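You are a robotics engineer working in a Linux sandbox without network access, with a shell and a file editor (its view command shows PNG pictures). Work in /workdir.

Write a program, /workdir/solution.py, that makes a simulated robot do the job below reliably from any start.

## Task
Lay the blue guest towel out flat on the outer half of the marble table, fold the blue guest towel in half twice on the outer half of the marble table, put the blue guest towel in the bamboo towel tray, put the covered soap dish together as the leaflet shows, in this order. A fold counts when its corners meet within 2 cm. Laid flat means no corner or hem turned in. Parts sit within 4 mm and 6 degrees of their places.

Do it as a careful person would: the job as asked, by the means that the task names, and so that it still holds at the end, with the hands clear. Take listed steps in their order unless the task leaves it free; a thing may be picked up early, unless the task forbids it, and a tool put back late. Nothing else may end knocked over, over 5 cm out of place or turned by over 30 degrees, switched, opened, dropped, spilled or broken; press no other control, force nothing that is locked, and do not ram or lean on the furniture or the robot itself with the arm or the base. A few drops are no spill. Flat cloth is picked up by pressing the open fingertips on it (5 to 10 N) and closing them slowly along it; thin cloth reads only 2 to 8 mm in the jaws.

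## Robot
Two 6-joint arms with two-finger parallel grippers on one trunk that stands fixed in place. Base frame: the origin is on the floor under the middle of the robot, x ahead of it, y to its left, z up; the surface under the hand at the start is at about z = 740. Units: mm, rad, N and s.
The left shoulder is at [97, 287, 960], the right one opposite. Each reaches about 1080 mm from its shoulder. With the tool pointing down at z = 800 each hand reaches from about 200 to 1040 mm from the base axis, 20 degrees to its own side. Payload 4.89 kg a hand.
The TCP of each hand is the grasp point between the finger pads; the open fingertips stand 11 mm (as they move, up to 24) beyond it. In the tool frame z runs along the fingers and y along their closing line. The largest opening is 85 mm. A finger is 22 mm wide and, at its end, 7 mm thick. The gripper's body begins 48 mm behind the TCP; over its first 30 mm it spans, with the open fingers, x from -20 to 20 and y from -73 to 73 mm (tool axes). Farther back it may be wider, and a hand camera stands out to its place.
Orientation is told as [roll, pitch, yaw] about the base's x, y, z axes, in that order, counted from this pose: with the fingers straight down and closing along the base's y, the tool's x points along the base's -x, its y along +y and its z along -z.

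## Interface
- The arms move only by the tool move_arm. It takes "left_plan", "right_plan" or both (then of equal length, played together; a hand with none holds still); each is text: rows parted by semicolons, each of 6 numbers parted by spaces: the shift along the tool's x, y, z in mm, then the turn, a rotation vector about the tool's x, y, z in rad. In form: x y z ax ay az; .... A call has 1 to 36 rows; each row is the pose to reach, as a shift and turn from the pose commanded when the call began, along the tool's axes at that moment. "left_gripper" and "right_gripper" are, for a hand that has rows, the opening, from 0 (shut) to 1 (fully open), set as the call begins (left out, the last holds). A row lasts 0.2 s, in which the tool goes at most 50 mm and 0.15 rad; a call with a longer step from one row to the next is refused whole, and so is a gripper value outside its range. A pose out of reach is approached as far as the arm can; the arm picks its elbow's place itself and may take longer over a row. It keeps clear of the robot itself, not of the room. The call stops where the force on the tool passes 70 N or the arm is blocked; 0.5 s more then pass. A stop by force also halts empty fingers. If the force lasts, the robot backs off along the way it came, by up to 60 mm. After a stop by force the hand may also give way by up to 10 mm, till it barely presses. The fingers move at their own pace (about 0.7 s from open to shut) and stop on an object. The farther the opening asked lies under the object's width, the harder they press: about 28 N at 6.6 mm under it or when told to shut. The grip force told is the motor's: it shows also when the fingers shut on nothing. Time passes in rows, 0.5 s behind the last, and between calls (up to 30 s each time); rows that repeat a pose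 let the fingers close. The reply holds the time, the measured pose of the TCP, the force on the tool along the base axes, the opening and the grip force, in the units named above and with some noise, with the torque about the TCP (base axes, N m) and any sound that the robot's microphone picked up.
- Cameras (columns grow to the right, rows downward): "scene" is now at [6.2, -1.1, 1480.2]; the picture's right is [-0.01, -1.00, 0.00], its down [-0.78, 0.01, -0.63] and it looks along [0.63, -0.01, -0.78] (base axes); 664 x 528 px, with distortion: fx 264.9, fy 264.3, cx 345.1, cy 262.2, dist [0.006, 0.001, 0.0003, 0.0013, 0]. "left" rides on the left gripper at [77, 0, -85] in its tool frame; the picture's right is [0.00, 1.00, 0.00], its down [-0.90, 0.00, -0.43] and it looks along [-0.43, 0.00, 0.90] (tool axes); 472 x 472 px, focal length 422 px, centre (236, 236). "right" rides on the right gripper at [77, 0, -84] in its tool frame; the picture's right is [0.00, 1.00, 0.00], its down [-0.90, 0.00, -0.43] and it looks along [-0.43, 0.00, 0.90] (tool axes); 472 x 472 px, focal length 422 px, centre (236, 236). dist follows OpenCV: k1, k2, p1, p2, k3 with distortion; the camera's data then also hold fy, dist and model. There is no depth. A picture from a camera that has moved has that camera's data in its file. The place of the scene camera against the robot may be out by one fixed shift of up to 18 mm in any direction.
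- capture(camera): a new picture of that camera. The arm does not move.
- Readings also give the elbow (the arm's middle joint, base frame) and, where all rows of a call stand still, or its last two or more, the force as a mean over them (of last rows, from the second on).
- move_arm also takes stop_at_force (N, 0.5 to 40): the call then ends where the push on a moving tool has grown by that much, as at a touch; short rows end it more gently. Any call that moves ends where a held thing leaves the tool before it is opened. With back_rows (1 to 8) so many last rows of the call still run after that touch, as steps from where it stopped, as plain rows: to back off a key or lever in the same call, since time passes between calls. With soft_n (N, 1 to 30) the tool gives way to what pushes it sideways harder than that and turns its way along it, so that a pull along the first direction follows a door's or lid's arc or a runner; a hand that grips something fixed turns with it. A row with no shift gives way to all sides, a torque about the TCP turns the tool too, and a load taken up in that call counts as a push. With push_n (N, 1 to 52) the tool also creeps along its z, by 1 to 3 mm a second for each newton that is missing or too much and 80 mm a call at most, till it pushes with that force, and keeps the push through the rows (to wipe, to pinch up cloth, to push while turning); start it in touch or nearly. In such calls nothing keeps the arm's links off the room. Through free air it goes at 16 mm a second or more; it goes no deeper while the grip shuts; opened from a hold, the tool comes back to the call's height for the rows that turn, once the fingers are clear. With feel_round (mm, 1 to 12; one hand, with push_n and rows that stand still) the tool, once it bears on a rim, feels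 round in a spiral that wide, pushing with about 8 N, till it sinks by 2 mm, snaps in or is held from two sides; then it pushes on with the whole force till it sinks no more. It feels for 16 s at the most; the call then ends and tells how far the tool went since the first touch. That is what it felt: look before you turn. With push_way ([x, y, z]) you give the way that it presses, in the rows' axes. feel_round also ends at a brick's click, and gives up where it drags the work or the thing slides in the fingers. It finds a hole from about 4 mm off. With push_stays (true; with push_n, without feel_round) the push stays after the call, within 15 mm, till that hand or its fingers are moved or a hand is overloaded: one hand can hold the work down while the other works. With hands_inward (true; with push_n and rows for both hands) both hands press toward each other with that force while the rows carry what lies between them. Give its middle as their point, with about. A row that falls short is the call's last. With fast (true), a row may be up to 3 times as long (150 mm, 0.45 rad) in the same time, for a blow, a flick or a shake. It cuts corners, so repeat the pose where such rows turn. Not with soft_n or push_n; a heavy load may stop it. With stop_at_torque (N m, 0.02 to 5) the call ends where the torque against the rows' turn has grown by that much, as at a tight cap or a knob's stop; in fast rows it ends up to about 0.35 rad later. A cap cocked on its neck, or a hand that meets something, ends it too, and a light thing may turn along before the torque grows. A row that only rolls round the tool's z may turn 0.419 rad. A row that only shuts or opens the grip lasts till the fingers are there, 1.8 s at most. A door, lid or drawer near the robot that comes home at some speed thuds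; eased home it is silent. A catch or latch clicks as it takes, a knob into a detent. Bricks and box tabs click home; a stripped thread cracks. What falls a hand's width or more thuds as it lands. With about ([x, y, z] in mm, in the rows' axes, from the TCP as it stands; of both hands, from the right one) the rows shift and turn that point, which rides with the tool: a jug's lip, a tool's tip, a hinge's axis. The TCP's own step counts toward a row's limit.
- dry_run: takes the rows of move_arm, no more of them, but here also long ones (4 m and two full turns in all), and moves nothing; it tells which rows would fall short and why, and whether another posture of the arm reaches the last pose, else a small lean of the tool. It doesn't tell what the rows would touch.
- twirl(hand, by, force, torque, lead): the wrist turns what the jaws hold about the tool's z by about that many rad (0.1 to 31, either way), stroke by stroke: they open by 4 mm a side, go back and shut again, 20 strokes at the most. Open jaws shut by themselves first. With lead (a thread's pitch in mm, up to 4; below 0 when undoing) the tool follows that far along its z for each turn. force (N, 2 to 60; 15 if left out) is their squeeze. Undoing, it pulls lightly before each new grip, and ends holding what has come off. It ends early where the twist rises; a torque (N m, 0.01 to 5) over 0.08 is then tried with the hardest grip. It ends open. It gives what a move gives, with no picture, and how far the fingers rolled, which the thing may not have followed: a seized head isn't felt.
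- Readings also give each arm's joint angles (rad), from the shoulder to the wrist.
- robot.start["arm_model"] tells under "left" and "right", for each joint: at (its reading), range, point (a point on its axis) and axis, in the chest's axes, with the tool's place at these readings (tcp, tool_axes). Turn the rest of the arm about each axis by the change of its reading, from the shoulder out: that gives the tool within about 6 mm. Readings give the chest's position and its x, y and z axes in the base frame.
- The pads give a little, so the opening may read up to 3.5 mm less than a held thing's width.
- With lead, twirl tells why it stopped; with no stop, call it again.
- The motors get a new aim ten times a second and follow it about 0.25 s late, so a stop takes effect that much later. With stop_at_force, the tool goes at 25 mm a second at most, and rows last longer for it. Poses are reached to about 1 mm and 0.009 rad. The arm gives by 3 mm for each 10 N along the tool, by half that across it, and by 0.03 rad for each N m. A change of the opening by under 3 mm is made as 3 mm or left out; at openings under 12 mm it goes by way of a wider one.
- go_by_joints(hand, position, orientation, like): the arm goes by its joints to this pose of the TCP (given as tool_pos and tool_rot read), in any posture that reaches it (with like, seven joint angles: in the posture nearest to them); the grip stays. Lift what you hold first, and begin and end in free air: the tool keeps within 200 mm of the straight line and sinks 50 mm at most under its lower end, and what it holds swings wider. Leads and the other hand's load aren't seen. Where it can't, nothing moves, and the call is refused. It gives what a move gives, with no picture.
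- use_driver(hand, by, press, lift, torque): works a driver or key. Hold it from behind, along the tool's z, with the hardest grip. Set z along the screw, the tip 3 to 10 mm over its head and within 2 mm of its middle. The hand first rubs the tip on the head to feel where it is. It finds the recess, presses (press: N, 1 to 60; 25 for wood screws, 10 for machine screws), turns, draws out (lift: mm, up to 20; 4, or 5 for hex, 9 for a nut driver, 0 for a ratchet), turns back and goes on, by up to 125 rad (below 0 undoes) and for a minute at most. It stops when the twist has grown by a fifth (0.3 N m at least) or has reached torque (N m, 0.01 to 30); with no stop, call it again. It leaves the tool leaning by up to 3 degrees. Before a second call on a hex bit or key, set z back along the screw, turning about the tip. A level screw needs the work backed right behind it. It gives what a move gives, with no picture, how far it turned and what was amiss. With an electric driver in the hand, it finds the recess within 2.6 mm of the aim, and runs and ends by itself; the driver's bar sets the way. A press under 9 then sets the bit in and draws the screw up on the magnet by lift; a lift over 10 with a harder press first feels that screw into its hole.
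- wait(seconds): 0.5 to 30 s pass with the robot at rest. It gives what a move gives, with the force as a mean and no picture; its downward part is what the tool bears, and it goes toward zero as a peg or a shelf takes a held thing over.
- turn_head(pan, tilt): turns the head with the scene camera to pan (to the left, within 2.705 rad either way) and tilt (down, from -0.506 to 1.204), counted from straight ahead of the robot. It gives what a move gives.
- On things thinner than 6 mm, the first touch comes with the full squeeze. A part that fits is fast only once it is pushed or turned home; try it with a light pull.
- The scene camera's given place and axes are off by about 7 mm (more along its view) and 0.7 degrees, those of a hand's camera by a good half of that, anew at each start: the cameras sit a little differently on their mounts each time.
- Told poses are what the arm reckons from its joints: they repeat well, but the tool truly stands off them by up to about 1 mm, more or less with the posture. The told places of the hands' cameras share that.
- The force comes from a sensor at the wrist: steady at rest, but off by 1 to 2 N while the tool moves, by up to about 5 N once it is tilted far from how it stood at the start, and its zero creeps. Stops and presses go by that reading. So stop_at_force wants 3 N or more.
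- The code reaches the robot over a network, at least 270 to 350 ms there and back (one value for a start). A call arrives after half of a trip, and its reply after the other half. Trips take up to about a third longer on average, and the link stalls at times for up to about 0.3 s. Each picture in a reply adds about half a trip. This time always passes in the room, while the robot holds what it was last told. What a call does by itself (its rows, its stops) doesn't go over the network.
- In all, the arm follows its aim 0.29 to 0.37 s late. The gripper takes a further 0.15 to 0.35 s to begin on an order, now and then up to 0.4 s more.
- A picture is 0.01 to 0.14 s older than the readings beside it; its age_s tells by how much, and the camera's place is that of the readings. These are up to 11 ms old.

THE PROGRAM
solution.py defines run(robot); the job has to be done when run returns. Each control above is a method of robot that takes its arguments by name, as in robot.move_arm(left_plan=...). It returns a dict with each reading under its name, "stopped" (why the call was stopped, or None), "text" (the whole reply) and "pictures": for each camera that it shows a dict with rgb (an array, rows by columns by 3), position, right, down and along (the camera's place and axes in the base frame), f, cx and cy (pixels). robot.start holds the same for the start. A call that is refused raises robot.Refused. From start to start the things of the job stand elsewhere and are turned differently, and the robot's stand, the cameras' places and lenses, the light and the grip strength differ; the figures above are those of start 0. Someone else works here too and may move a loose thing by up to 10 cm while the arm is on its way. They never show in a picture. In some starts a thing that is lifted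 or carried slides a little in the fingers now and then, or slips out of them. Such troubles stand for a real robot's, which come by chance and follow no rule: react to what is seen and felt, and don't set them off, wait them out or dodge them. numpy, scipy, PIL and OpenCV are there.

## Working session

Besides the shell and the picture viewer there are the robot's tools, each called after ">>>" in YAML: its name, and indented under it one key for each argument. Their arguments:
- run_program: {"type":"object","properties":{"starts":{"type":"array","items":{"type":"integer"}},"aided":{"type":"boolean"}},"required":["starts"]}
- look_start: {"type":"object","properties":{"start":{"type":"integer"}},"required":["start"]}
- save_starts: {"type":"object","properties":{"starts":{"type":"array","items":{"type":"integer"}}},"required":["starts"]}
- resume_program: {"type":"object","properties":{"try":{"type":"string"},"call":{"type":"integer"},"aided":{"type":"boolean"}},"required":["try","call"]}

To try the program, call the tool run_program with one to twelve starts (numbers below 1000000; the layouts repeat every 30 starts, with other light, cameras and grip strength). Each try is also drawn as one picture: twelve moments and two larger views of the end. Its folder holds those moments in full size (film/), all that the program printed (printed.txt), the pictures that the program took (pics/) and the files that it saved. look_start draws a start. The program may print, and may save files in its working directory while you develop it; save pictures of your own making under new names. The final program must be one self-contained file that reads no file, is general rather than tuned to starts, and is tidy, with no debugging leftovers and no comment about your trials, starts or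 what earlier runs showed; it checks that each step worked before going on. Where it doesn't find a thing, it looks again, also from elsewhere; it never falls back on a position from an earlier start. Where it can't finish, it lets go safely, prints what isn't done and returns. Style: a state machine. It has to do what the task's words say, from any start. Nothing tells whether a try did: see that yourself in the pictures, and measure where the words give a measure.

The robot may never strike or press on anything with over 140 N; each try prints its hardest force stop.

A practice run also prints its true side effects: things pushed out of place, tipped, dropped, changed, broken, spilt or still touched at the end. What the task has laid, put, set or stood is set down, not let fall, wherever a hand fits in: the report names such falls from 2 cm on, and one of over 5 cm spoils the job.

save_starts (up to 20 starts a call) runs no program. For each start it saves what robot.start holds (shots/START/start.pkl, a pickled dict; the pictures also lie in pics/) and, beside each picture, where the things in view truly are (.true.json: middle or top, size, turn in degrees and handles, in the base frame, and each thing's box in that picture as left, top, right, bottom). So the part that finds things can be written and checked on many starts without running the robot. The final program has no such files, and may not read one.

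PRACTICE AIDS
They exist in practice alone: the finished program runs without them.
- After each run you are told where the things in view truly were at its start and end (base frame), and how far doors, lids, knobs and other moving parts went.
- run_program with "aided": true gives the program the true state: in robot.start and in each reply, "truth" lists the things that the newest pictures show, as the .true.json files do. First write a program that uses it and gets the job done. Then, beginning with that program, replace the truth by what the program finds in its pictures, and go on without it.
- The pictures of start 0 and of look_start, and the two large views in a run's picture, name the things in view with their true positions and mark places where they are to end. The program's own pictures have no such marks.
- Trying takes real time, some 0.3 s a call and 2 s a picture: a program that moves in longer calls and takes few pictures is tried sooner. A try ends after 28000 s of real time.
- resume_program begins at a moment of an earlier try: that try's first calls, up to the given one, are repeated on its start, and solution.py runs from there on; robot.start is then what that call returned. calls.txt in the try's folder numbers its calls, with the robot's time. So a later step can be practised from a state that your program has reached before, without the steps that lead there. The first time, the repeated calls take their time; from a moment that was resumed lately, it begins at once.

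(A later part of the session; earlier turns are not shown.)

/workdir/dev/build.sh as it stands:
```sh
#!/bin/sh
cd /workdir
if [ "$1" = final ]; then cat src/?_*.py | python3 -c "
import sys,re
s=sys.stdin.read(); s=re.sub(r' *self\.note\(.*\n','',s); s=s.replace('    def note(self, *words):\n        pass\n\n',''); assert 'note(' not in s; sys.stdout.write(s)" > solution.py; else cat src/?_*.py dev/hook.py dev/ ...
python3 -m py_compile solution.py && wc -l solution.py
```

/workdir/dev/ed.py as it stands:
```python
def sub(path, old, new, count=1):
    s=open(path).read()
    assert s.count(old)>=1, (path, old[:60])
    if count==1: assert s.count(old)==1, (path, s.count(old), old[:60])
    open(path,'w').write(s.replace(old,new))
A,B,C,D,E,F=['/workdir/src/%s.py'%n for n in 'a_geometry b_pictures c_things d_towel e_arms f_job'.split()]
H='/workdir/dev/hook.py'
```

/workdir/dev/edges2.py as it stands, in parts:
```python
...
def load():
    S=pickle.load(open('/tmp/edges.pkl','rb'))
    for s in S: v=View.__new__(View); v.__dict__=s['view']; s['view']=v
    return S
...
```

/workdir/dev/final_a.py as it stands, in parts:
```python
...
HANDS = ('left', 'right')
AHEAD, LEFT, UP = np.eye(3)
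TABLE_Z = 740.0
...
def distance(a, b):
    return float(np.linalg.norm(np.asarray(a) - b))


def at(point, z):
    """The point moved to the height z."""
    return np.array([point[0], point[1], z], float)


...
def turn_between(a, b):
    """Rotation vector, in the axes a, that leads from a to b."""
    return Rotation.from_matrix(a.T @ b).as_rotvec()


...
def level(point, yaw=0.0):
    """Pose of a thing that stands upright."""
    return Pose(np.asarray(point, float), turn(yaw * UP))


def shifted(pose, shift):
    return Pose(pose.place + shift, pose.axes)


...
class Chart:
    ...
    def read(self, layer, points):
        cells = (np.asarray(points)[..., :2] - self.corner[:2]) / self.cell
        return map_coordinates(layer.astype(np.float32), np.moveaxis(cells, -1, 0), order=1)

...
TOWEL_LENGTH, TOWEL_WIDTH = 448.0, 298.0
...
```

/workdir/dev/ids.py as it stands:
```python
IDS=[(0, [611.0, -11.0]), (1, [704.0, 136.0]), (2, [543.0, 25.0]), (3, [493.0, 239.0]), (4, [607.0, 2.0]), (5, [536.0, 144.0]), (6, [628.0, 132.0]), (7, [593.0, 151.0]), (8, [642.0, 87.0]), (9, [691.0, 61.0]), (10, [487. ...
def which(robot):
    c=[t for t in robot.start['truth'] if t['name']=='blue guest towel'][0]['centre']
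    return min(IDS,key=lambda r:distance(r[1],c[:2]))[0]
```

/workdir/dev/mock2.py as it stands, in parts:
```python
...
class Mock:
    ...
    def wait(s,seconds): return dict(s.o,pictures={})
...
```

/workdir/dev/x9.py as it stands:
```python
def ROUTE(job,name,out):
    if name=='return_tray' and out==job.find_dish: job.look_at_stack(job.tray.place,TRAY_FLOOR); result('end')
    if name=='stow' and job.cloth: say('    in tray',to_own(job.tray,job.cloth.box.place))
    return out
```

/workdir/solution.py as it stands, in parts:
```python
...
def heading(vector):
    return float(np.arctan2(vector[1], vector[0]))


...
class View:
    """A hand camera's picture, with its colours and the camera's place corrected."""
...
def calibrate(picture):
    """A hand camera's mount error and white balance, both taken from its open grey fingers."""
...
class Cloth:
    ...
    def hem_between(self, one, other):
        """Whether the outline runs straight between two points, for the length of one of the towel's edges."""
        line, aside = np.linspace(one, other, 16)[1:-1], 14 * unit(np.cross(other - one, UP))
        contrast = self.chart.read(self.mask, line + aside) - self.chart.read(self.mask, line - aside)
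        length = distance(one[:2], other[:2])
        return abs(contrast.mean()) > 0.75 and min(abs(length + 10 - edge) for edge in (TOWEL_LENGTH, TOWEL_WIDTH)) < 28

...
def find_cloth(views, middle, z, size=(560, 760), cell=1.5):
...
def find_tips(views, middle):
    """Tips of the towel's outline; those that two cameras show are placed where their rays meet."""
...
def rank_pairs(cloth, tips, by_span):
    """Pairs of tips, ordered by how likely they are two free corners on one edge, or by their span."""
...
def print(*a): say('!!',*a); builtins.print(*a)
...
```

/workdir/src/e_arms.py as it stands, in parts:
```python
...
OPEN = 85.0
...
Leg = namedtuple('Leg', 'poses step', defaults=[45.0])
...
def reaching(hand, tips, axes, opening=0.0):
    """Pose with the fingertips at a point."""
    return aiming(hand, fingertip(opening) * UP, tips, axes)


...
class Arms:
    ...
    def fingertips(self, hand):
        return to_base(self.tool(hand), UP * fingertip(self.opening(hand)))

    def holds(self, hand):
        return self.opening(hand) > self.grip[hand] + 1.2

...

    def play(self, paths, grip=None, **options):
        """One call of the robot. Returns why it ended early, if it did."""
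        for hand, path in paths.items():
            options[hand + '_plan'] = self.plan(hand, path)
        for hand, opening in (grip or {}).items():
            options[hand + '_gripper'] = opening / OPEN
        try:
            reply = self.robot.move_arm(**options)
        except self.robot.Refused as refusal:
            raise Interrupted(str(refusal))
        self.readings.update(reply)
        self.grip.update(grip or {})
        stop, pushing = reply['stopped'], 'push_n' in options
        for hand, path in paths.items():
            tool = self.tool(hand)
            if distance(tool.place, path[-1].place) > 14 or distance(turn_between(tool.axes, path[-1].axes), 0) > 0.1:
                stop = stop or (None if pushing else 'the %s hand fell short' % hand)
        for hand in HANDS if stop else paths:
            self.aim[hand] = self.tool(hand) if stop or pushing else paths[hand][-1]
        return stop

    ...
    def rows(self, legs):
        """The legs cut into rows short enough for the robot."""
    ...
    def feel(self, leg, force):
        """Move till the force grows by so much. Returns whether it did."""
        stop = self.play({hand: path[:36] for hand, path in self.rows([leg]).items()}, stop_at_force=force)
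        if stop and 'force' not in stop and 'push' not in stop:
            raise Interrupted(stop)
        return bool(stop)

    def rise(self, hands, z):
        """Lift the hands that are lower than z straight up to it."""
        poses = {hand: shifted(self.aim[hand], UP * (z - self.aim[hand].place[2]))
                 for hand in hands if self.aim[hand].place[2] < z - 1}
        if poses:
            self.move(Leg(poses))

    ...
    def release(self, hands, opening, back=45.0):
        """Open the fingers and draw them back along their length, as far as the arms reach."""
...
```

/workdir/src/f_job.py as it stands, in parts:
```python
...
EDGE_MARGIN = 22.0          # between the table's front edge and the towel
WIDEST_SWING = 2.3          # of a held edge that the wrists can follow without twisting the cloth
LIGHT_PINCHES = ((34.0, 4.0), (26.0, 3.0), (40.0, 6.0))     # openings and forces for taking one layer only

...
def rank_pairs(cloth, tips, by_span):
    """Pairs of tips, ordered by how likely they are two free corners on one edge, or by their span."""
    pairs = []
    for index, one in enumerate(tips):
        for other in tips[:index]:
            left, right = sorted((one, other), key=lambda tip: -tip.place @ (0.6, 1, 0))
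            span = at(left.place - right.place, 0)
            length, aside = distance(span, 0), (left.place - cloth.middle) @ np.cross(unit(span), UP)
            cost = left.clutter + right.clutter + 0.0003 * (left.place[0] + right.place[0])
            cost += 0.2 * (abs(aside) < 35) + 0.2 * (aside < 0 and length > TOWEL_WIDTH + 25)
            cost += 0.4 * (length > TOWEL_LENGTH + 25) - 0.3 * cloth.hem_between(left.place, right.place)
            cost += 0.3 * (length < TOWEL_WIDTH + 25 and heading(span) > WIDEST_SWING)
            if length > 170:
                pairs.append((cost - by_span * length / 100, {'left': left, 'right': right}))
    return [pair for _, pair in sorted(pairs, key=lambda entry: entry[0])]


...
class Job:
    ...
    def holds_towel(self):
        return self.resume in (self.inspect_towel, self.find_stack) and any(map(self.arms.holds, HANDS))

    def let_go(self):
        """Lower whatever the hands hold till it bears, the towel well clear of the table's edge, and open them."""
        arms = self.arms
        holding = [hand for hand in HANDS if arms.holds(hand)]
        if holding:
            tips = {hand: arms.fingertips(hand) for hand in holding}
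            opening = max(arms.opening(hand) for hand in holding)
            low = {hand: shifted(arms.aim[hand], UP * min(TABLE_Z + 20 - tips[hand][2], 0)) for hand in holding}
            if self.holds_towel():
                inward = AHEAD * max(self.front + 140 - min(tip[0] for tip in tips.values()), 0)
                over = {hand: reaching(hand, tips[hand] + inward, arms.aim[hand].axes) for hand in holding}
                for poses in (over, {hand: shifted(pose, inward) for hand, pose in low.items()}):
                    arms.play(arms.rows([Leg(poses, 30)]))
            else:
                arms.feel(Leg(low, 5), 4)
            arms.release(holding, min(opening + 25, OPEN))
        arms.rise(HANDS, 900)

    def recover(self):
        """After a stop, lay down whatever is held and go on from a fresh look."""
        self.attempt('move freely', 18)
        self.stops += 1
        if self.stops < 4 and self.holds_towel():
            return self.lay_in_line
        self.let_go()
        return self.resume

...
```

```bash
cd /workdir; cat > /tmp/e.py <<'EOF'
import sys,re
sys.path.insert(0,'/workdir/dev')
from ed import *
s=open(F).read()
a=s.index('    def let_go(self):'); b=s.index('    def recover(self):')
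s=s[:a]+'''    def let_go(self):
        """Lower whatever the hands hold, the towel well clear of the table's edge, and lift the opened hands."""
        arms = self.arms
        tips = {hand: arms.fingertips(hand) for hand in HANDS if arms.holds(hand)}
        if self.holds_towel():
            inward = AHEAD * max(self.front + 140 - min(tip[0] for tip in tips.values()), 0)
            for height in (400, 32):
                poses = {hand: reaching(hand, at(tip + inward, TABLE_Z + height), arms.aim[hand].axes)
                         for hand, tip in tips.items()}
                arms.play(arms.rows([Leg(poses, 30)]))
        elif tips:
            low = {hand: shifted(arms.aim[hand], UP * min(TABLE_Z + 20 - tip[2], 0)) for hand, tip in tips.items()}
            arms.feel(Leg(low, 5), 4)
        if tips:
            arms.release(tips, min(max(map(arms.opening, tips)) + 25, OPEN))
        arms.rise(HANDS, 900)

'''+s[b:]
open(F,'w').write(s)
EOF
python3 /tmp/e.py; cat > dev/x10.py <<'EOF'
def SETUP(job,robot):
    job.front=448.46; job.limit=324.52; job.middle_y=job.limit-45-TOWEL_LENGTH/2
    job.tray=job.tray_home=level((585,-410,740),np.radians(87))
    job.arms.grip={h:45.0 for h in HANDS}; job.layings=2
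    job.survey=job.inspect_towel
    job.n=0
def ROUTE(job,name,out):
    if name=='inspect_towel':
        job.n+=1
        if job.n>3 or out==job.fold_lengthwise: return None
    return out
EOF
sh dev/build.sh dev/x10.py
```

```text
2037 solution.py
```

>>> resume_program:
  try: "030_start109"
  call: 52
  aided: true

```text
start 109: the program ran to its end; ended at 248 s after 62 calls; force stops 0; side effects: gs tray was pushed out of place; picture: runs/032_start109/film.png
truly, at the start (base frame, mm): blue guest towel middle [695.0, 121.0, 759.0], its own corners [[786.0, 23.0, 743.0], [675.0, 79.0, 743.0], [536.0, 94.0, 760.0], [753.0, 277.0, 746.0]], 34% lying open; outer half of the marble table top [663.0, 100.0, 740.0], turned 90.0 degrees; tray top [585.0, -182.0, 746.0], turned -93.0 degrees; bamboo drain grid middle [538.0, 555.0, 755.0], turned -85.0 degrees; lavender guest soap middle [498.0, 413.0, 759.0], turned 51.0 degrees; lavender guest soap middle [562.0, 349.0, 757.0], turned 77.0 degrees; china soap dish cover middle [776.0, 484.0, 787.0], turned -85.0 degrees; bamboo towel tray middle [585.0, -182.0, 754.0], turned -93.0 degrees; soap board middle [658.0, 455.0, 744.0], turned -90.0 degrees; china soap dish middle [670.0, 455.0, 758.0], turned -90.0 degrees
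truly, at the end (base frame, mm): blue guest towel middle [626.0, 56.0, 743.0], its own corners [[772.0, -165.0, 743.0], [480.0, -161.0, 747.0], [482.0, 273.0, 743.0], [770.0, 271.0, 743.0]], 100% lying open; outer half of the marble table top [663.0, 100.0, 740.0], turned 90.0 degrees; tray top [585.0, -409.0, 746.0], turned -93.0 degrees; bamboo drain grid middle [538.0, 555.0, 755.0], turned -85.0 degrees; lavender guest soap middle [498.0, 413.0, 759.0], turned 51.0 degrees; lavender guest soap middle [562.0, 349.0, 757.0], turned 77.0 degrees; china soap dish cover middle [776.0, 484.0, 787.0], turned -85.0 degrees
Interrupted: the right hand fell short
Interrupted: the left hand fell short
Not done: fold the towel in half
Not done: fold the towel in half again
Not done: put the towel in the tray
Not done: put the soap dish together
```

```bash
cd /workdir; cut -c1-260 runs/032_start109/log.txt
```

```text
inspect_towel (call 0)
    1 104.3  1 l [734.5 272.9 880.5] F[0 0 0] g0 w44.9 | r [ 734.7 -192.6  879.4] F[ 1 -1  0] g0 w44.9  
    2 107.0  9 l [ 604.   197.9 1172.2] F[ 0 -1  0] g0 w84.6 | r [ 604.2  -84.8 1170.9] F[1 0 1] g0 w84.6  
      towel [[698, 328, 743], [651, 169, 743], [744, -207, 748], [503, -46, 747]] 0.64
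    whole True area 0.612 flaw inf  fill 0.61 [(array([508.3, -47.1, 746.5]), np.float32(0.3)), (array([ 746.3, -205.8,  747.6]), np.float32(0.28))]
take_corners (call 4)
    NOTE true [5, 2]
    5 114.5 23 l [523.7 -41.8 908.7] F[0 0 0] g0 w84.6 | r [ 741.3 -189.   909.4] F[0 0 0] g0 w84.6  
    8 118.2  4 l [523.7 -43.4 769.4] F[0 0 0] g0 w52.6 | r [ 742.  -189.3  769.6] F[0 0 0] g0 w51.5  
    9 119.8  3 l [523.7 -43.8 763.3] F[0 0 3] g0 w52.6 | r [ 742.1 -189.3  763.9] F[-1 -1  6] g1 w51.9 push_n 
   10 121.4  3 l [524.1 -43.6 762.4] F[0 1 6] g0 w53.0 | r [ 742.1 -189.   763.7] F[-1 -1  6] g1 w51.9 push_n 
   11 127.6  2 l [526.  -44.6 766.2] F[ 7 -5  7] g23 w4.7 | r [ 740.6 -187.8  767.5] F[-5  3  6] g8 w3.9 push_n 
lay_out (call 11)
   12 134.6 29 l [ 481.1  144.3 1172. ] F[ 28 -19  -2] g38 w5.5 | r [ 647.5   34.4 1169. ] F[-27  18   1] g39 w3.5  
    SHORT left [ 470.3  147.7 1174. ] [ 481.1  144.3 1172. ] [-0.4  1.   1.2] [ 17.4  -1.3   0.   87.2  86.6  89.2 -26.4]
    SHORT right [ 656.6   23.4 1174. ] [ 647.5   34.4 1169. ] [ 1.2 -0.7 -1.1] [ 27.   37.7   0.   35.   71.7  89.1 -16.9]
    TEXT t: 134.6 / left_tool_pos: [481.1, 144.3, 1172.0] / left_tool_rot: [-0.007, -0.017, -0.765] / left_ft_force: [27.7, -18.8, -1.5] / left_torque: [-0.32, -0.44, 0.65] / left_width: 5.5 / left_gripper_force: 38.6 / left_joint angles: [0.304, -0.023, 0.0, 
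!! Interrupted: the right hand fell short
recover (call 12)
lay_in_line (call 12)
   13 138.2  1 r [ 641.4   39.2 1169.8] F[0 0 0] g0 w44.9  
   14 139.8  3 r [ 659.2   25.1 1213.9] F[ 0 -1  0] g0 w44.9  
   15 141.4  3 l [ 469.3  150.5 1262.6] F[ 0  0 -1] g39 w3.9  
   16 144.7 12 r [ 523.7 -431.3 1057.1] F[ 0 -1  0] g0 w44.9  
   17 152.7 35 l [699.5 257.5 777.3] F[ 0 -1  1] g38 w3.9  
    SHORT left [713.5 250.5 782. ] [699.5 257.5 777.3] [ 1.  -1.3 -1.1] [  2.9  39.    0.   94.3 132.   91.    1.9]
    TEXT t: 152.7 / left_tool_pos: [699.5, 257.5, 777.3] / left_tool_rot: [0.017, 0.022, -0.019] / left_ft_force: [0.1, -0.6, 0.6] / left_torque: [-0.08, 0.01, 0.0] / left_width: 3.9 / left_gripper_force: 38.4 / left_joint angles: [0.051, 0.681, 0.0, 1.646, 2.
!! Interrupted: the left hand fell short
recover (call 17)
lay_in_line (call 17)
   18 156.3 13 l [ 700.2  255.8 1264.2] F[ 0  0 -1] g39 w3.9  
   19 157.5  1 r [ 518.2 -424.9 1059.6] F[0 0 1] g0 w44.9  
   20 165.8 36 l [711.1 243.3 790.9] F[0 0 1] g38 w3.9  
   21 167.0  1 l [713.8 250.6 782.5] F[0 0 0] g38 w3.9  
   22 168.9  1 l [713.8 250.5 782.1] F[0 0 0] g0 w44.9  
   23 170.5  3 l [713.5 250.3 827.1] F[-1  0  0] g0 w45.2  
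inspect_towel (call 23)
   24 172.0  2 l [713.5 250.3 880.1] F[ 0 -1  0] g0 w45.2  
   25 174.9 10 l [ 605.2  195.8 1171.8] F[ 0 -1  0] g0 w84.6 | r [ 604.3  -86.1 1172.2] F[0 0 1] g0 w84.6  
      towel [[700, -140, 772], [625, -96, 743], [624, 148, 743], [721, 278, 743]] 0.52
    whole True area 0.507 flaw inf  fill 0.76 [(array([720.9, 277.8, 746.5]), np.float32(0.62)), (array([ 703. , -139. ,  772.8]), np.float32(0.31))]
take_corners (call 27)
    NOTE true [0, 3]
   28 179.4  8 l [716.5 262.6 909.4] F[0 0 0] g0 w85.0 | r [ 695.5 -124.4  909.5] F[ 0 -1  0] g0 w84.6  
   31 182.3  4 l [715.5 262.3 769.6] F[0 1 0] g0 w51.9 | r [ 696.6 -123.3  770.8] F[ 0 -1  3] g0 w51.9  
   32 183.8  3 l [715.6 262.6 762.9] F[-2  0  5] g1 w52.3 | r [ 696.4 -123.4  769.5] F[ 0 -1  5] g1 w51.9 push_n 
   33 190.0  2 l [716.4 261.6 766.2] F[-1 -3  7] g38 w3.9 | r [ 696.5 -122.8  773.1] F[-1  1  7] g16 w5.9 push_n 
lay_out (call 33)
   34 193.6 12 l [ 571.2  274.4 1171.9] F[0 0 0] g38 w3.9 | r [ 556.5 -101.8 1171.9] F[0 0 0] g38 w3.9  
   35 194.8  1 l [ 564.   272.6 1171.6] F[0 0 0] g39 w3.9 | r [ 564.8 -100.  1171.6] F[0 0 0] g39 w3.9  
   36 196.7 10 l [ 563.6  286.4 1171.2] F[ 0 -3  0] g38 w3.9 | r [ 564.4 -112.8 1172.3] F[0 3 0] g39 w3.9 stop_at_force stopped in row 5 (left hand): the force on the tool changed by as much as was asked; the commanded pose now li
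    NOTE half 199.6 [3.9, 3.9]
   37 202.7 25 l [735.6 254.6 773.5] F[-1 -3  0] g38 w3.9 | r [ 735.7 -144.3  774.9] F[-2  3  5] g38 w3.9  
   38 205.9  1 l [735.6 255.1 773.6] F[0 0 0] g0 w44.9 | r [ 736.2 -143.7  776.1] F[ 0 -1  1] g0 w45.2  
   39 207.4  3 l [735.7 255.1 818.6] F[0 0 0] g0 w44.9 | r [ 735.3 -144.9  817.7] F[0 0 0] g0 w45.2  
inspect_towel (call 39)
   40 208.8  2 l [735.6 255.3 880.1] F[1 0 0] g0 w44.9 | r [ 736.1 -145.   879.7] F[0 0 0] g0 w45.2  
   41 211.6  9 l [ 603.5  197.1 1172.3] F[ 1 -1  0] g0 w84.6 | r [ 605.2  -86.3 1171.4] F[ 0 -1  1] g0 w85.0  
      towel [[741, -157, 762], [587, -185, 748], [464, 241, 743], [757, 276, 743]] 0.85
    whole True area 0.823 flaw 16.9 [295.7 442.  170.7 441. ] fill 0.83 [(array([467.7, 238.8, 746.7]), np.float32(0.33)), (array([ 590.4, -183.7,  749.1]), np.float32(0.3))]
take_corners (call 43)
    NOTE true [4, 3]
   44 216.2 10 l [480.5 230.5 909.4] F[-1  0  1] g0 w84.6 | r [ 595.6 -168.4  909.7] F[0 0 0] g0 w85.0  
   47 219.0  4 l [481.  230.1 769. ] F[-1  1  1] g0 w51.9 | r [ 595.2 -168.4  769.6] F[0 0 0] g0 w52.3  
   48 220.5  3 l [481.3 230.2 764. ] F[0 0 3] g0 w51.9 | r [ 595.  -168.2  764.1] F[0 0 4] g0 w52.3 push_n 
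   49 224.9  2 l [482.6 228.4 766.9] F[ 1 -7  7] g38 w3.5 | r [ 594.5 -165.7  767.1] F[-1  8  7] g38 w4.3 push_n 
lay_out (call 49)
   50 228.3 12 l [ 510.7  266.8 1171.2] F[0 0 1] g38 w3.1 | r [ 616.6  -94.3 1171.1] F[0 0 0] g38 w3.9  
   51 229.6  2 l [ 564.7  272.7 1171.3] F[0 0 0] g39 w3.1 | r [ 564.2 -100.5 1171. ] F[0 0 0] g38 w3.9  
   52 231.6 10 l [ 564.2  287.3 1170.6] F[-1 -3  0] g39 w3.1 | r [ 563.6 -115.3 1170.4] F[0 2 0] g39 w3.9 stop_at_force stopped in row 6 (right hand): the force on the tool changed by as much as was asked; the commanded pose now l
    NOTE half 201.4 [3.1, 3.9]
   53 238.2 28 l [506.6 259.  773.5] F[-1 -3  1] g38 w3.1 | r [ 504.1 -143.8  773.8] F[0 2 0] g38 w3.9  
   54 240.5  1 l [506.5 260.  773.6] F[-2  0  1] g0 w45.6 | r [ 504.6 -144.3  773.6] F[0 0 1] g0 w45.2  
   55 242.1  3 l [506.3 258.7 818.6] F[-1  0  0] g0 w45.6 | r [ 504.9 -144.3  818.8] F[0 0 0] g0 w45.2  
inspect_towel (call 55)
   56 243.5  2 l [505.9 258.7 880.1] F[-1  0  0] g0 w45.6 | r [ 504.8 -144.6  880.7] F[1 0 0] g0 w45.2  
   57 246.2  9 l [ 604.3  197.5 1171.3] F[ 0 -1  0] g0 w85.0 | r [ 604.9  -86.5 1172.1] F[0 0 1] g0 w85.0  
      towel [[772, -165, 743], [480, -161, 747], [482, 273, 743], [770, 271, 743]] 1.0
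    whole True area 0.976 flaw 7.8 [290.5 436.5 290.  437.6] fill 0.97 
!! Not done: fold the towel in half
!! Not done: fold the towel in half again
!! Not done: put the towel in the tray
!! Not done: put the soap dish together
wall 518
```

```bash
cd /workdir; sh dev/build.sh final; cat > dev/t30.py <<'EOF'
import sys, json, numpy as np, cv2, importlib.util
sp=importlib.util.spec_from_file_location('S','/workdir/solution.py'); S=importlib.util.module_from_spec(sp); sp.loader.exec_module(S)
np.set_printoptions(precision=2,suppress=True)
def pic(n):
    d=json.load(open('/workdir/runs/030_start109/pics/'+n+'.json')); d['rgb']=cv2.imread('/workdir/runs/030_start109/pics/'+n+'.png')[...,::-1]; return d
cl=S.calibrate(pic('002_left')); cr=S.calibrate(pic('003_right'))
V=[S.View(pic('069_left'),cl),S.View(pic('070_right'),cr)]
c=S.find_cloth(V,np.array([623,55,740.]),746.5)
tips=S.find_tips(V,c.middle)
for t in tips: print(t, (t.place+16*t.inward))
for p in S.rank_pairs(c,tips,False): print(p['left'].place,p['right'].place, c.hem_between(p['left'].place,p['right'].place), np.degrees(S.heading(p['left'].place-p['right'].place)))
EOF
python3 dev/t30.py; grep -h "SHORT" -B1 runs/02[0-9]_*/log.txt | cut -c1-200 | head -30
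```

```text
1914 solution.py
Tip(place=array([ 744.8 , -205.89,  746.5 ]), inward=array([-0.24,  0.97,  0.  ]), clutter=np.float32(0.28270626)) [ 741.02 -190.34  746.5 ]
Tip(place=array([699.8 , 326.61, 746.5 ]), inward=array([ 0.28, -0.96,  0.  ]), clutter=np.float32(0.28756183)) [704.2  311.23 746.5 ]
Tip(place=array([506.3 , -45.39, 746.5 ]), inward=array([0.98, 0.19, 0.  ]), clutter=np.float32(0.2995437)) [522.01 -42.34 746.5 ]
Tip(place=array([632.3 , 202.11, 746.5 ]), inward=array([ 0.88, -0.47,  0.  ]), clutter=np.float32(0.47257608)) [646.41 194.56 746.5 ]
[632.3  202.11 746.5 ] [506.3  -45.39 746.5 ] True 63.019769281777144
[699.8  326.61 746.5 ] [506.3  -45.39 746.5 ] True 62.518294566536724
[506.3  -45.39 746.5 ] [ 744.8  -205.89  746.5 ] True 146.0611824615918
[699.8  326.61 746.5 ] [ 744.8  -205.89  746.5 ] False 94.83041995828994
[632.3  202.11 746.5 ] [ 744.8  -205.89  746.5 ] False 105.41541110911945
  451 939.3  2 l [326.8 450.  838. ] F[-2  0  0] g0 w58.5  
    SHORT left [317.  446.4 805.5] [326.8 450.  838. ] [-9.1  0.5  0.1] [ -38.2  -22.9    0.   158.7  140.8   88.3 -111.8]
--
  459 952.6  2 l [326.6 449.9 838.4] F[-2  0  0] g0 w58.5  
    SHORT left [317.2 446.  805.5] [326.6 449.9 838.4] [-9.3  0.7  0. ] [ -37.9  -23.     0.   158.7  140.7   88.5 -111.5]
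--
  467 965.8  2 l [326.7 449.7 837.3] F[-2  0  0] g0 w53.2  
    SHORT left [317.1 446.6 805.7] [326.7 449.7 837.3] [-9.1  0.4 -0.1] [ -38.2  -22.9    0.   158.9  141.    88.3 -111.9]
--
  475 979.1  2 l [326.8 450.4 838.4] F[-2  0  0] g0 w62.3  
    SHORT left [317.1 446.8 805.8] [326.8 450.4 838.4] [-9.4  0.5  0.1] [ -38.   -22.8    0.   158.5  140.4   88.5 -111.5]
--
  483 992.2  2 l [326.5 449.7 838.5] F[-2  0  0] g0 w58.5  
    SHORT left [317.2 445.7 805.1] [326.5 449.7 838.5] [-9.3  1.1 -0.2] [ -37.9  -22.8    0.   158.5  140.4   88.5 -111.9]
--
  491 1005.5  2 l [326.4 450.3 838.2] F[-2  0  0] g0 w58.5  
    SHORT left [316.7 446.9 805.6] [326.4 450.3 838.2] [-9.6  0.4 -0.2] [ -38.5  -23.1    0.   158.5  140.    88.1 -112.4]
--
  499 1018.7  2 l [325.9 450.2 838.5] F[-1  0  0] g0 w53.2  
    SHORT left [317.  446.4 805.3] [325.9 450.2 838.5] [-9.5  0.3 -0.1] [ -38.2  -23.1    0.   158.6  140.2   88.4 -111.8]
--
  507 1032.1  2 l [326.1 449.8 837.3] F[-2  0  0] g0 w62.3  
    SHORT left [317.  446.8 806. ] [326.1 449.8 837.3] [-9.2  0.3 -0. ] [ -37.9  -22.7    0.   158.9  141.3   88.5 -111.5]
--
  515 1045.1  2 l [326.8 450.3 838.2] F[-1  0  0] g0 w58.5  
    SHORT left [317.1 446.5 805.5] [326.8 450.3 838.2] [-9.1  0.7 -0.2] [ -38.4  -22.9    0.   158.6  140.4   88.2 -112.3]
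```

```bash
cd /workdir; cat > /tmp/e.py <<'EOF'
import sys,re
sys.path.insert(0,'/workdir/dev')
from ed import *
sub(F, '''            cost += 0.3 * (length < TOWEL_WIDTH + 25 and heading(span) > WIDEST_SWING)
''','')
sub(F, '''WIDEST_SWING = 2.3          # of a held edge that the wrists can follow without twisting the cloth
''','')
sub(E, '''        for hand, path in paths.items():
            tool = self.tool(hand)
            if distance(tool.place, path[-1].place) > 14 or distance(turn_between(tool.axes, path[-1].axes), 0) > 0.1:
                stop = stop or (None if pushing else 'the %s hand fell short' % hand)
''','''        if not (stop or pushing) and self.shortfall(paths):
            self.readings.update(self.robot.wait(seconds=0.5))
            stop = self.shortfall(paths)
''')
sub(E, '''    def play(self, paths, grip=None, **options):
''','''    def shortfall(self, paths):
        """Tells of a hand that is not at the end of its path, if there is one."""
        for hand, path in paths.items():
            tool = self.tool(hand)
            if distance(tool.place, path[-1].place) > 14 or distance(turn_between(tool.axes, path[-1].axes), 0) > 0.1:
                return 'the %s hand fell short' % hand
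        return None

    def play(self, paths, grip=None, **options):
''')
EOF
python3 /tmp/e.py; sh dev/build.sh dev/x9.py; cd dev; sed -n 1,200p mock2.py
```

```text
2035 solution.py
"""Kinematic stand-in with a crude renderer; the towel's shape is scripted by the job's state."""
import pickle,json,numpy as np,sys,os,cv2
G={'__name__':'sol'}
os.makedirs('/tmp/mock',exist_ok=True); os.chdir('/tmp/mock')
exec(compile(open('/workdir/solution.py').read(),'solution.py','exec'),G)
globals().update({k:v for k,v in G.items() if not k.startswith('__') and k!='print'})
G['Layers'].spread=lambda s:10.
class Refused(Exception): pass
class Mock:
    Refused=Refused
    def __init__(s,n):
        s.start=pickle.load(open(f'/workdir/shots/{n}/start.pkl','rb'))
        T=json.load(open(f'/workdir/shots/{n}/pics/000_scene.true.json'))['things']
        s.o={k:v for k,v in s.start.items() if k not in('pictures','arm_model')}
        s.P={h:Pose(np.array(s.o[h+'_tool_pos']),downward(*s.o[h+'_tool_rot'][::-1])) for h in HANDS}
        s.things=[]; s.held=None; s.start['truth']=T
        for t in T:
            sh={'bamboo drain grid':GRID,'lavender guest soap':SOAP,'china soap dish cover':COVER,'china soap dish':DISH,'soap board':BOARD,'bamboo towel tray':TRAY}.get(t['name'])
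            if sh: s.things.append([sh,level(np.array(t['centre'])-UP*(14 if sh is TRAY else sh.size[2]/2),np.radians(t['yaw']+(90 if sh is BOARD else 0)))])
            if sh is BOARD: s.tx,s.ty=t['centre'][0]+5,t['centre'][1]-355
        c=np.array([s.tx,s.ty,746.]); s.towel=c+np.array([[-110,-100,0],[-50,0,0],[-60,120,0],[20,60,0],[110,20,0],[90,-70,0],[0,-60,0]])
    def rect(s,c,a,b,z): s.towel=at(c,z)+np.array([[-a,-b,0],[-a,b,0],[a,b,0],[a,-b,0]])/2
    def move_arm(s,**a):
        n=[]; st=s.spy.state; job=s.job
        for h in s.P:
            if h+'_plan' in a:
                rows=np.array([[float(v) for v in r.split()] for r in a[h+'_plan'].split(';')]); n.append(len(rows))
                assert 1<=len(rows)<=36
                q=np.vstack([np.zeros(6),rows])
                assert np.linalg.norm(np.diff(q[:,:3],axis=0),axis=1).max()<=50,'step'
                r=Rotation.from_rotvec(q[:,3:]); assert (r[:-1].inv()*r[1:]).magnitude().max()<=.15+1e-6,'turn'
                if h+'_gripper' in a:
                    assert 0<=a[h+'_gripper']<=1; w=85*a[h+'_gripper']; was=s.o[h+'_gripper_force']; tip=to_base(s.P[h],UP*20); s.o[h+'_gripper_force']=0
                    if st=='fetch_part' and w<PARTS[job.seated].width:
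                        th=min((t for t in s.things if t[0] is PARTS[job.seated].shape),key=lambda t:distance(t[1].place[:2],tip[:2])); s.held=(h,th,compose(inverse(s.P[h]),th[1])); w=PARTS[job.seated].width-1; s.o[h+'_gripper_force']=28
                    elif w==0:
                        w=7 if st=='fold_across' else 5; s.o[h+'_gripper_force']=28
                        if st in('make_room','return_tray'): th=[t for t in s.things if t[0] is TRAY][0]; s.held=(h,th,compose(inverse(s.P[h]),th[1]))
                    elif was:
                        s.held=None
                        if st=='lay_out': s.rect((job.front+175,job.middle_y),296,446,746)
                        if st=='fold_lengthwise': s.rect((job.front+107,job.middle_y),150,446,746)
                        if st=='fold_across': s.rect((job.front+107,job.middle_y-112),150,225,753)
                        if st=='stow': s.rect(job.tray.place,150,225,759)
                    s.o[h+'_width']=w
                P0=s.P[h]; s.P[h]=compose(s.P[h],Pose(rows[-1,:3],turn(rows[-1,3:])))
                if st=='slide_to_edge' and 'push_n' in a: s.towel=to_base(s.P[h],to_own(P0,s.towel))
                for r in rows:
                    if stretch(h,compose(P0,Pose(r[:3],turn(r[3:]))))>812: print('REACH',st,h,to_base(P0,r[:3]).round())
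                s.o[h+'_tool_pos']=list(s.P[h].place.round(1)); s.o[h+'_tool_rot']=list(Rotation.from_matrix(s.P[h].axes@np.diag([-1.,1,-1])).as_euler('xyz'))
                s.o[h+'_ft_force']=[0,0,7 if 'push_n' in a else 0]
                if s.held and s.held[0]==h:
                    old=s.held[1][1]; s.held[1][1]=compose(s.P[h],s.held[2])
                    if st=='return_tray': s.towel=s.towel+s.held[1][1].place-old.place
        assert len(set(n))==1
        s.o['t']+=.2*n[0]+1.0
        return dict(s.o,pictures={})
    def dry_run(s,**a): return dict(text='dry',stopped=None)
    def wait(s,seconds): return dict(s.o,pictures={})
    def capture(s,camera):
        s.o['t']+=.35; cam=compose(s.P[camera],CAMERA); im=np.full((1416,1416,3),(70,55,30),np.uint8)
        def poly(P,col,hull=True):
            own=to_own(cam,P)
            if own[:,2].min()<5:
                if not hull: return
                own=own[own[:,2]>5]
                if len(own)<3: return
            px=np.rint(((236+422*own[:,:2]/own[:,2:])*3-.5)*4).astype(np.int32)
            cv2.fillPoly(im,[cv2.convexHull(px) if hull else px],col,shift=2)
        X,Y=np.meshgrid(np.linspace(s.tx-215,s.tx+600,12),np.linspace(s.ty-635,s.ty+635,12)); poly(np.c_[X.ravel(),Y.ravel(),X.ravel()*0+740],(225,225,220))
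        col={TRAY:(190,140,70),BOARD:(150,160,170),DISH:(240,240,240),GRID:(170,110,50),SOAP:(180,140,210),COVER:(235,235,235)}
        L=sorted(s.things,key=lambda t:(t[0] not in(TRAY,BOARD),t[0] is not DISH,t[0].middle(t[1])[2]))
        for sh,p in L[:2]: poly(to_base(p,sh.vertices),col[sh])
        poly(s.towel,(70,130,200),False)
        for sh,p in L[2:]:
            for v,ch,c in sh.pieces[::-1]: poly(to_base(p,v),(60,100,190) if ch is blueness else col[sh])
        w=s.o[camera+'_width']
        for sd in(-1,1): poly(to_base(s.P[camera],prism(22,6.5,.5,-40,fingertip(w),(0,sd*(w/2+3.3)))),(60,60,60))
        im=cv2.resize(im,(472,472),interpolation=cv2.INTER_AREA); cv2.imwrite('/tmp/mock/%03d.png'%s.spy.n,im[...,::-1])
        return dict(text='taken',stopped=None,truth=[dict(name='blue guest towel',own_corners=s.towel[:4],lies_open=1)],pictures={camera:dict(rgb=im,position=cam.place,right=cam.axes[:,0],down=cam.axes[:,1],along=cam.axes[:,2],f=422,cx=236,cy=236)})
m=Mock(int(sys.argv[1])); old=G['SETUP']
def setup(job,robot): m.job=job; m.spy=job.arms.robot; old(job,robot)
G['SETUP']=setup
G['calibrate']=lambda p: Calibration(EXACT_MOUNT,np.ones(3),1.0)
G['run'](m); print('sim time',m.o['t'])
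```

```bash
cd /workdir/dev; (timeout 550 python3 mock2.py 0 > /tmp/m0.txt 2>&1 & timeout 550 python3 mock2.py 1 > /tmp/m1.txt 2>&1 & wait); tail -n 4 /tmp/m0.txt /tmp/m1.txt | cut -c1-200; cd ..; python3 - <<'EOF'
import glob,pickle,numpy as np
for f in sorted(glob.glob('runs/02[0-9]_start*/log.pkl')):
    try: L=pickle.load(open(f,'rb'))
    except Exception as e: continue
    out=[]
    for nm in ('blue guest towel','bamboo drain grid','china soap dish cover','china soap dish','bamboo towel tray','soap board'):
        P=[(e['tag'],e['n'],np.array(t['centre'])) for e in L for t in (e.get('truth') or []) if t['name']==nm]
        for a,b in zip(P,P[1:]):
            d=np.linalg.norm(a[2]-b[2])
            if d<12: continue
            if 'towel tray' in nm and a[0] in('make_room','return_tray') and b[0]==a[0]: continue
            if nm=='blue guest towel' and not (a[0] in ('survey','find_surroundings','make_room') or (a[0],b[0])==('inspect_towel','take_corners') or a[0] in('find_dish','fetch_part','check_part','place_part')): continue
            if ('grid' in nm or 'cover' in nm) and (b[0] in('place_part','check_part') or a[0]=='place_part'): continue
            out.append('%s %s(%d)->%s(%d) %.0f'%(nm,a[0],a[1],b[0],b[1],d))
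    seen=[]
    for e in L:
        if e['tag'] in ('place_part','check_part'): break
        for t in e.get('truth') or []:
            if t['name']=='lavender guest soap':
                c=np.array(t['centre'])
                if all(np.linalg.norm(c-s)>12 for s in seen):
                    seen.append(c)
                    if len(seen)>2: out.append('soap %s(%d) %s'%(e['tag'],e['n'],c))
    if out: print(f.split('/')[1],out)
EOF
```

```text
==> /tmp/m0.txt <==
sim time 316.4999999999999

==> /tmp/m1.txt <==
sim time 319.29999999999984
021_start31 ['bamboo drain grid fetch_part(113)->look_for_part(120) 124']
025_start53 ['soap fold_across(61) [559. 365. 759.]', 'soap fold_across(61) [627. 341. 759.]']
029_start59 ['soap check_strip(53) [639. 264. 751.]', 'soap check_strip(63) [652. 255. 751.]']
```

```bash
cd /workdir; sh dev/build.sh final; awk 'length>120' solution.py | head; cp solution.py dev/final_b.py; diff dev/final_a.py dev/final_b.py | head -120
```

```text
1919 solution.py
893a894,901
>     def shortfall(self, paths):
>         """Tells of a hand that is not at the end of its path, if there is one."""
>         for hand, path in paths.items():
>             tool = self.tool(hand)
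>             if distance(tool.place, path[-1].place) > 14 or distance(turn_between(tool.axes, path[-1].axes), 0) > 0.1:
>                 return 'the %s hand fell short' % hand
>         return None
> 
907,910c915,917
<         for hand, path in paths.items():
<             tool = self.tool(hand)
<             if distance(tool.place, path[-1].place) > 14 or distance(turn_between(tool.axes, path[-1].axes), 0) > 0.1:
<                 stop = stop or (None if pushing else 'the %s hand fell short' % hand)
---
>         if not (stop or pushing) and self.shortfall(paths):
>             self.readings.update(self.robot.wait(seconds=0.5))
>             stop = self.shortfall(paths)
974c981
<         """Open the fingers and draw them back along their length."""
---
>         """Open the fingers and draw them back along their length, as far as the arms reach."""
976c983,986
<         self.move(Leg({hand: shifted(self.aim[hand], -back * self.aim[hand].axes[:, 2]) for hand in hands}, 15))
---
>         clear = {hand: shifted(self.aim[hand], -back * self.aim[hand].axes[:, 2]) for hand in hands}
>         stop = self.play(self.rows([Leg(clear, 15)]))
>         if stop and not stop.endswith('fell short'):
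>             raise Interrupted(stop)
1112c1122
<         self.done = 0
---
>         self.done = self.stops = 0
1275c1285
<         self.resume, self.done = self.inspect_towel, 0
---
>         self.resume, self.done, self.stops = self.inspect_towel, 0, 0
1864a1875,1877
>     def holds_towel(self):
>         return self.resume in (self.inspect_towel, self.find_stack) and any(map(self.arms.holds, HANDS))
> 
1866c1879
<         """Lower whatever the hands hold till it bears, open them and lift them clear."""
---
>         """Lower whatever the hands hold, the towel well clear of the table's edge, and lift the opened hands."""
1868,1876c1881,1892
<         holding = [hand for hand in HANDS if arms.holds(hand)]
<         if holding:
<             low = {hand: shifted(arms.aim[hand], UP * min(TABLE_Z + 20 - arms.fingertips(hand)[2], 0))
<                    for hand in holding}
<             if max(arms.opening(hand) for hand in holding) < 15:
<                 arms.play({hand: path[:36] for hand, path in arms.rows([Leg(low, 30)]).items()})
<             else:
<                 arms.feel(Leg(low, 5), 4)
<             arms.release(holding, min(max(arms.opening(hand) for hand in holding) + 25, OPEN))
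---
>         tips = {hand: arms.fingertips(hand) for hand in HANDS if arms.holds(hand)}
>         if self.holds_towel():
>             inward = AHEAD * max(self.front + 140 - min(tip[0] for tip in tips.values()), 0)
>             for height in (400, 32):
>                 poses = {hand: reaching(hand, at(tip + inward, TABLE_Z + height), arms.aim[hand].axes)
>                          for hand, tip in tips.items()}
>                 arms.play(arms.rows([Leg(poses, 30)]))
>         elif tips:
>             low = {hand: shifted(arms.aim[hand], UP * min(TABLE_Z + 20 - tip[2], 0)) for hand, tip in tips.items()}
>             arms.feel(Leg(low, 5), 4)
>         if tips:
>             arms.release(tips, min(max(map(arms.opening, tips)) + 25, OPEN))
1881,1883c1897,1899
<         stuck = self.attempt('move freely', 18) % 3 == 2
<         on_towel = self.resume in (self.inspect_towel, self.find_stack)
<         if on_towel and not stuck and any(self.arms.holds(hand) for hand in HANDS):
---
>         self.attempt('move freely', 18)
>         self.stops += 1
>         if self.stops < 4 and self.holds_towel():
```

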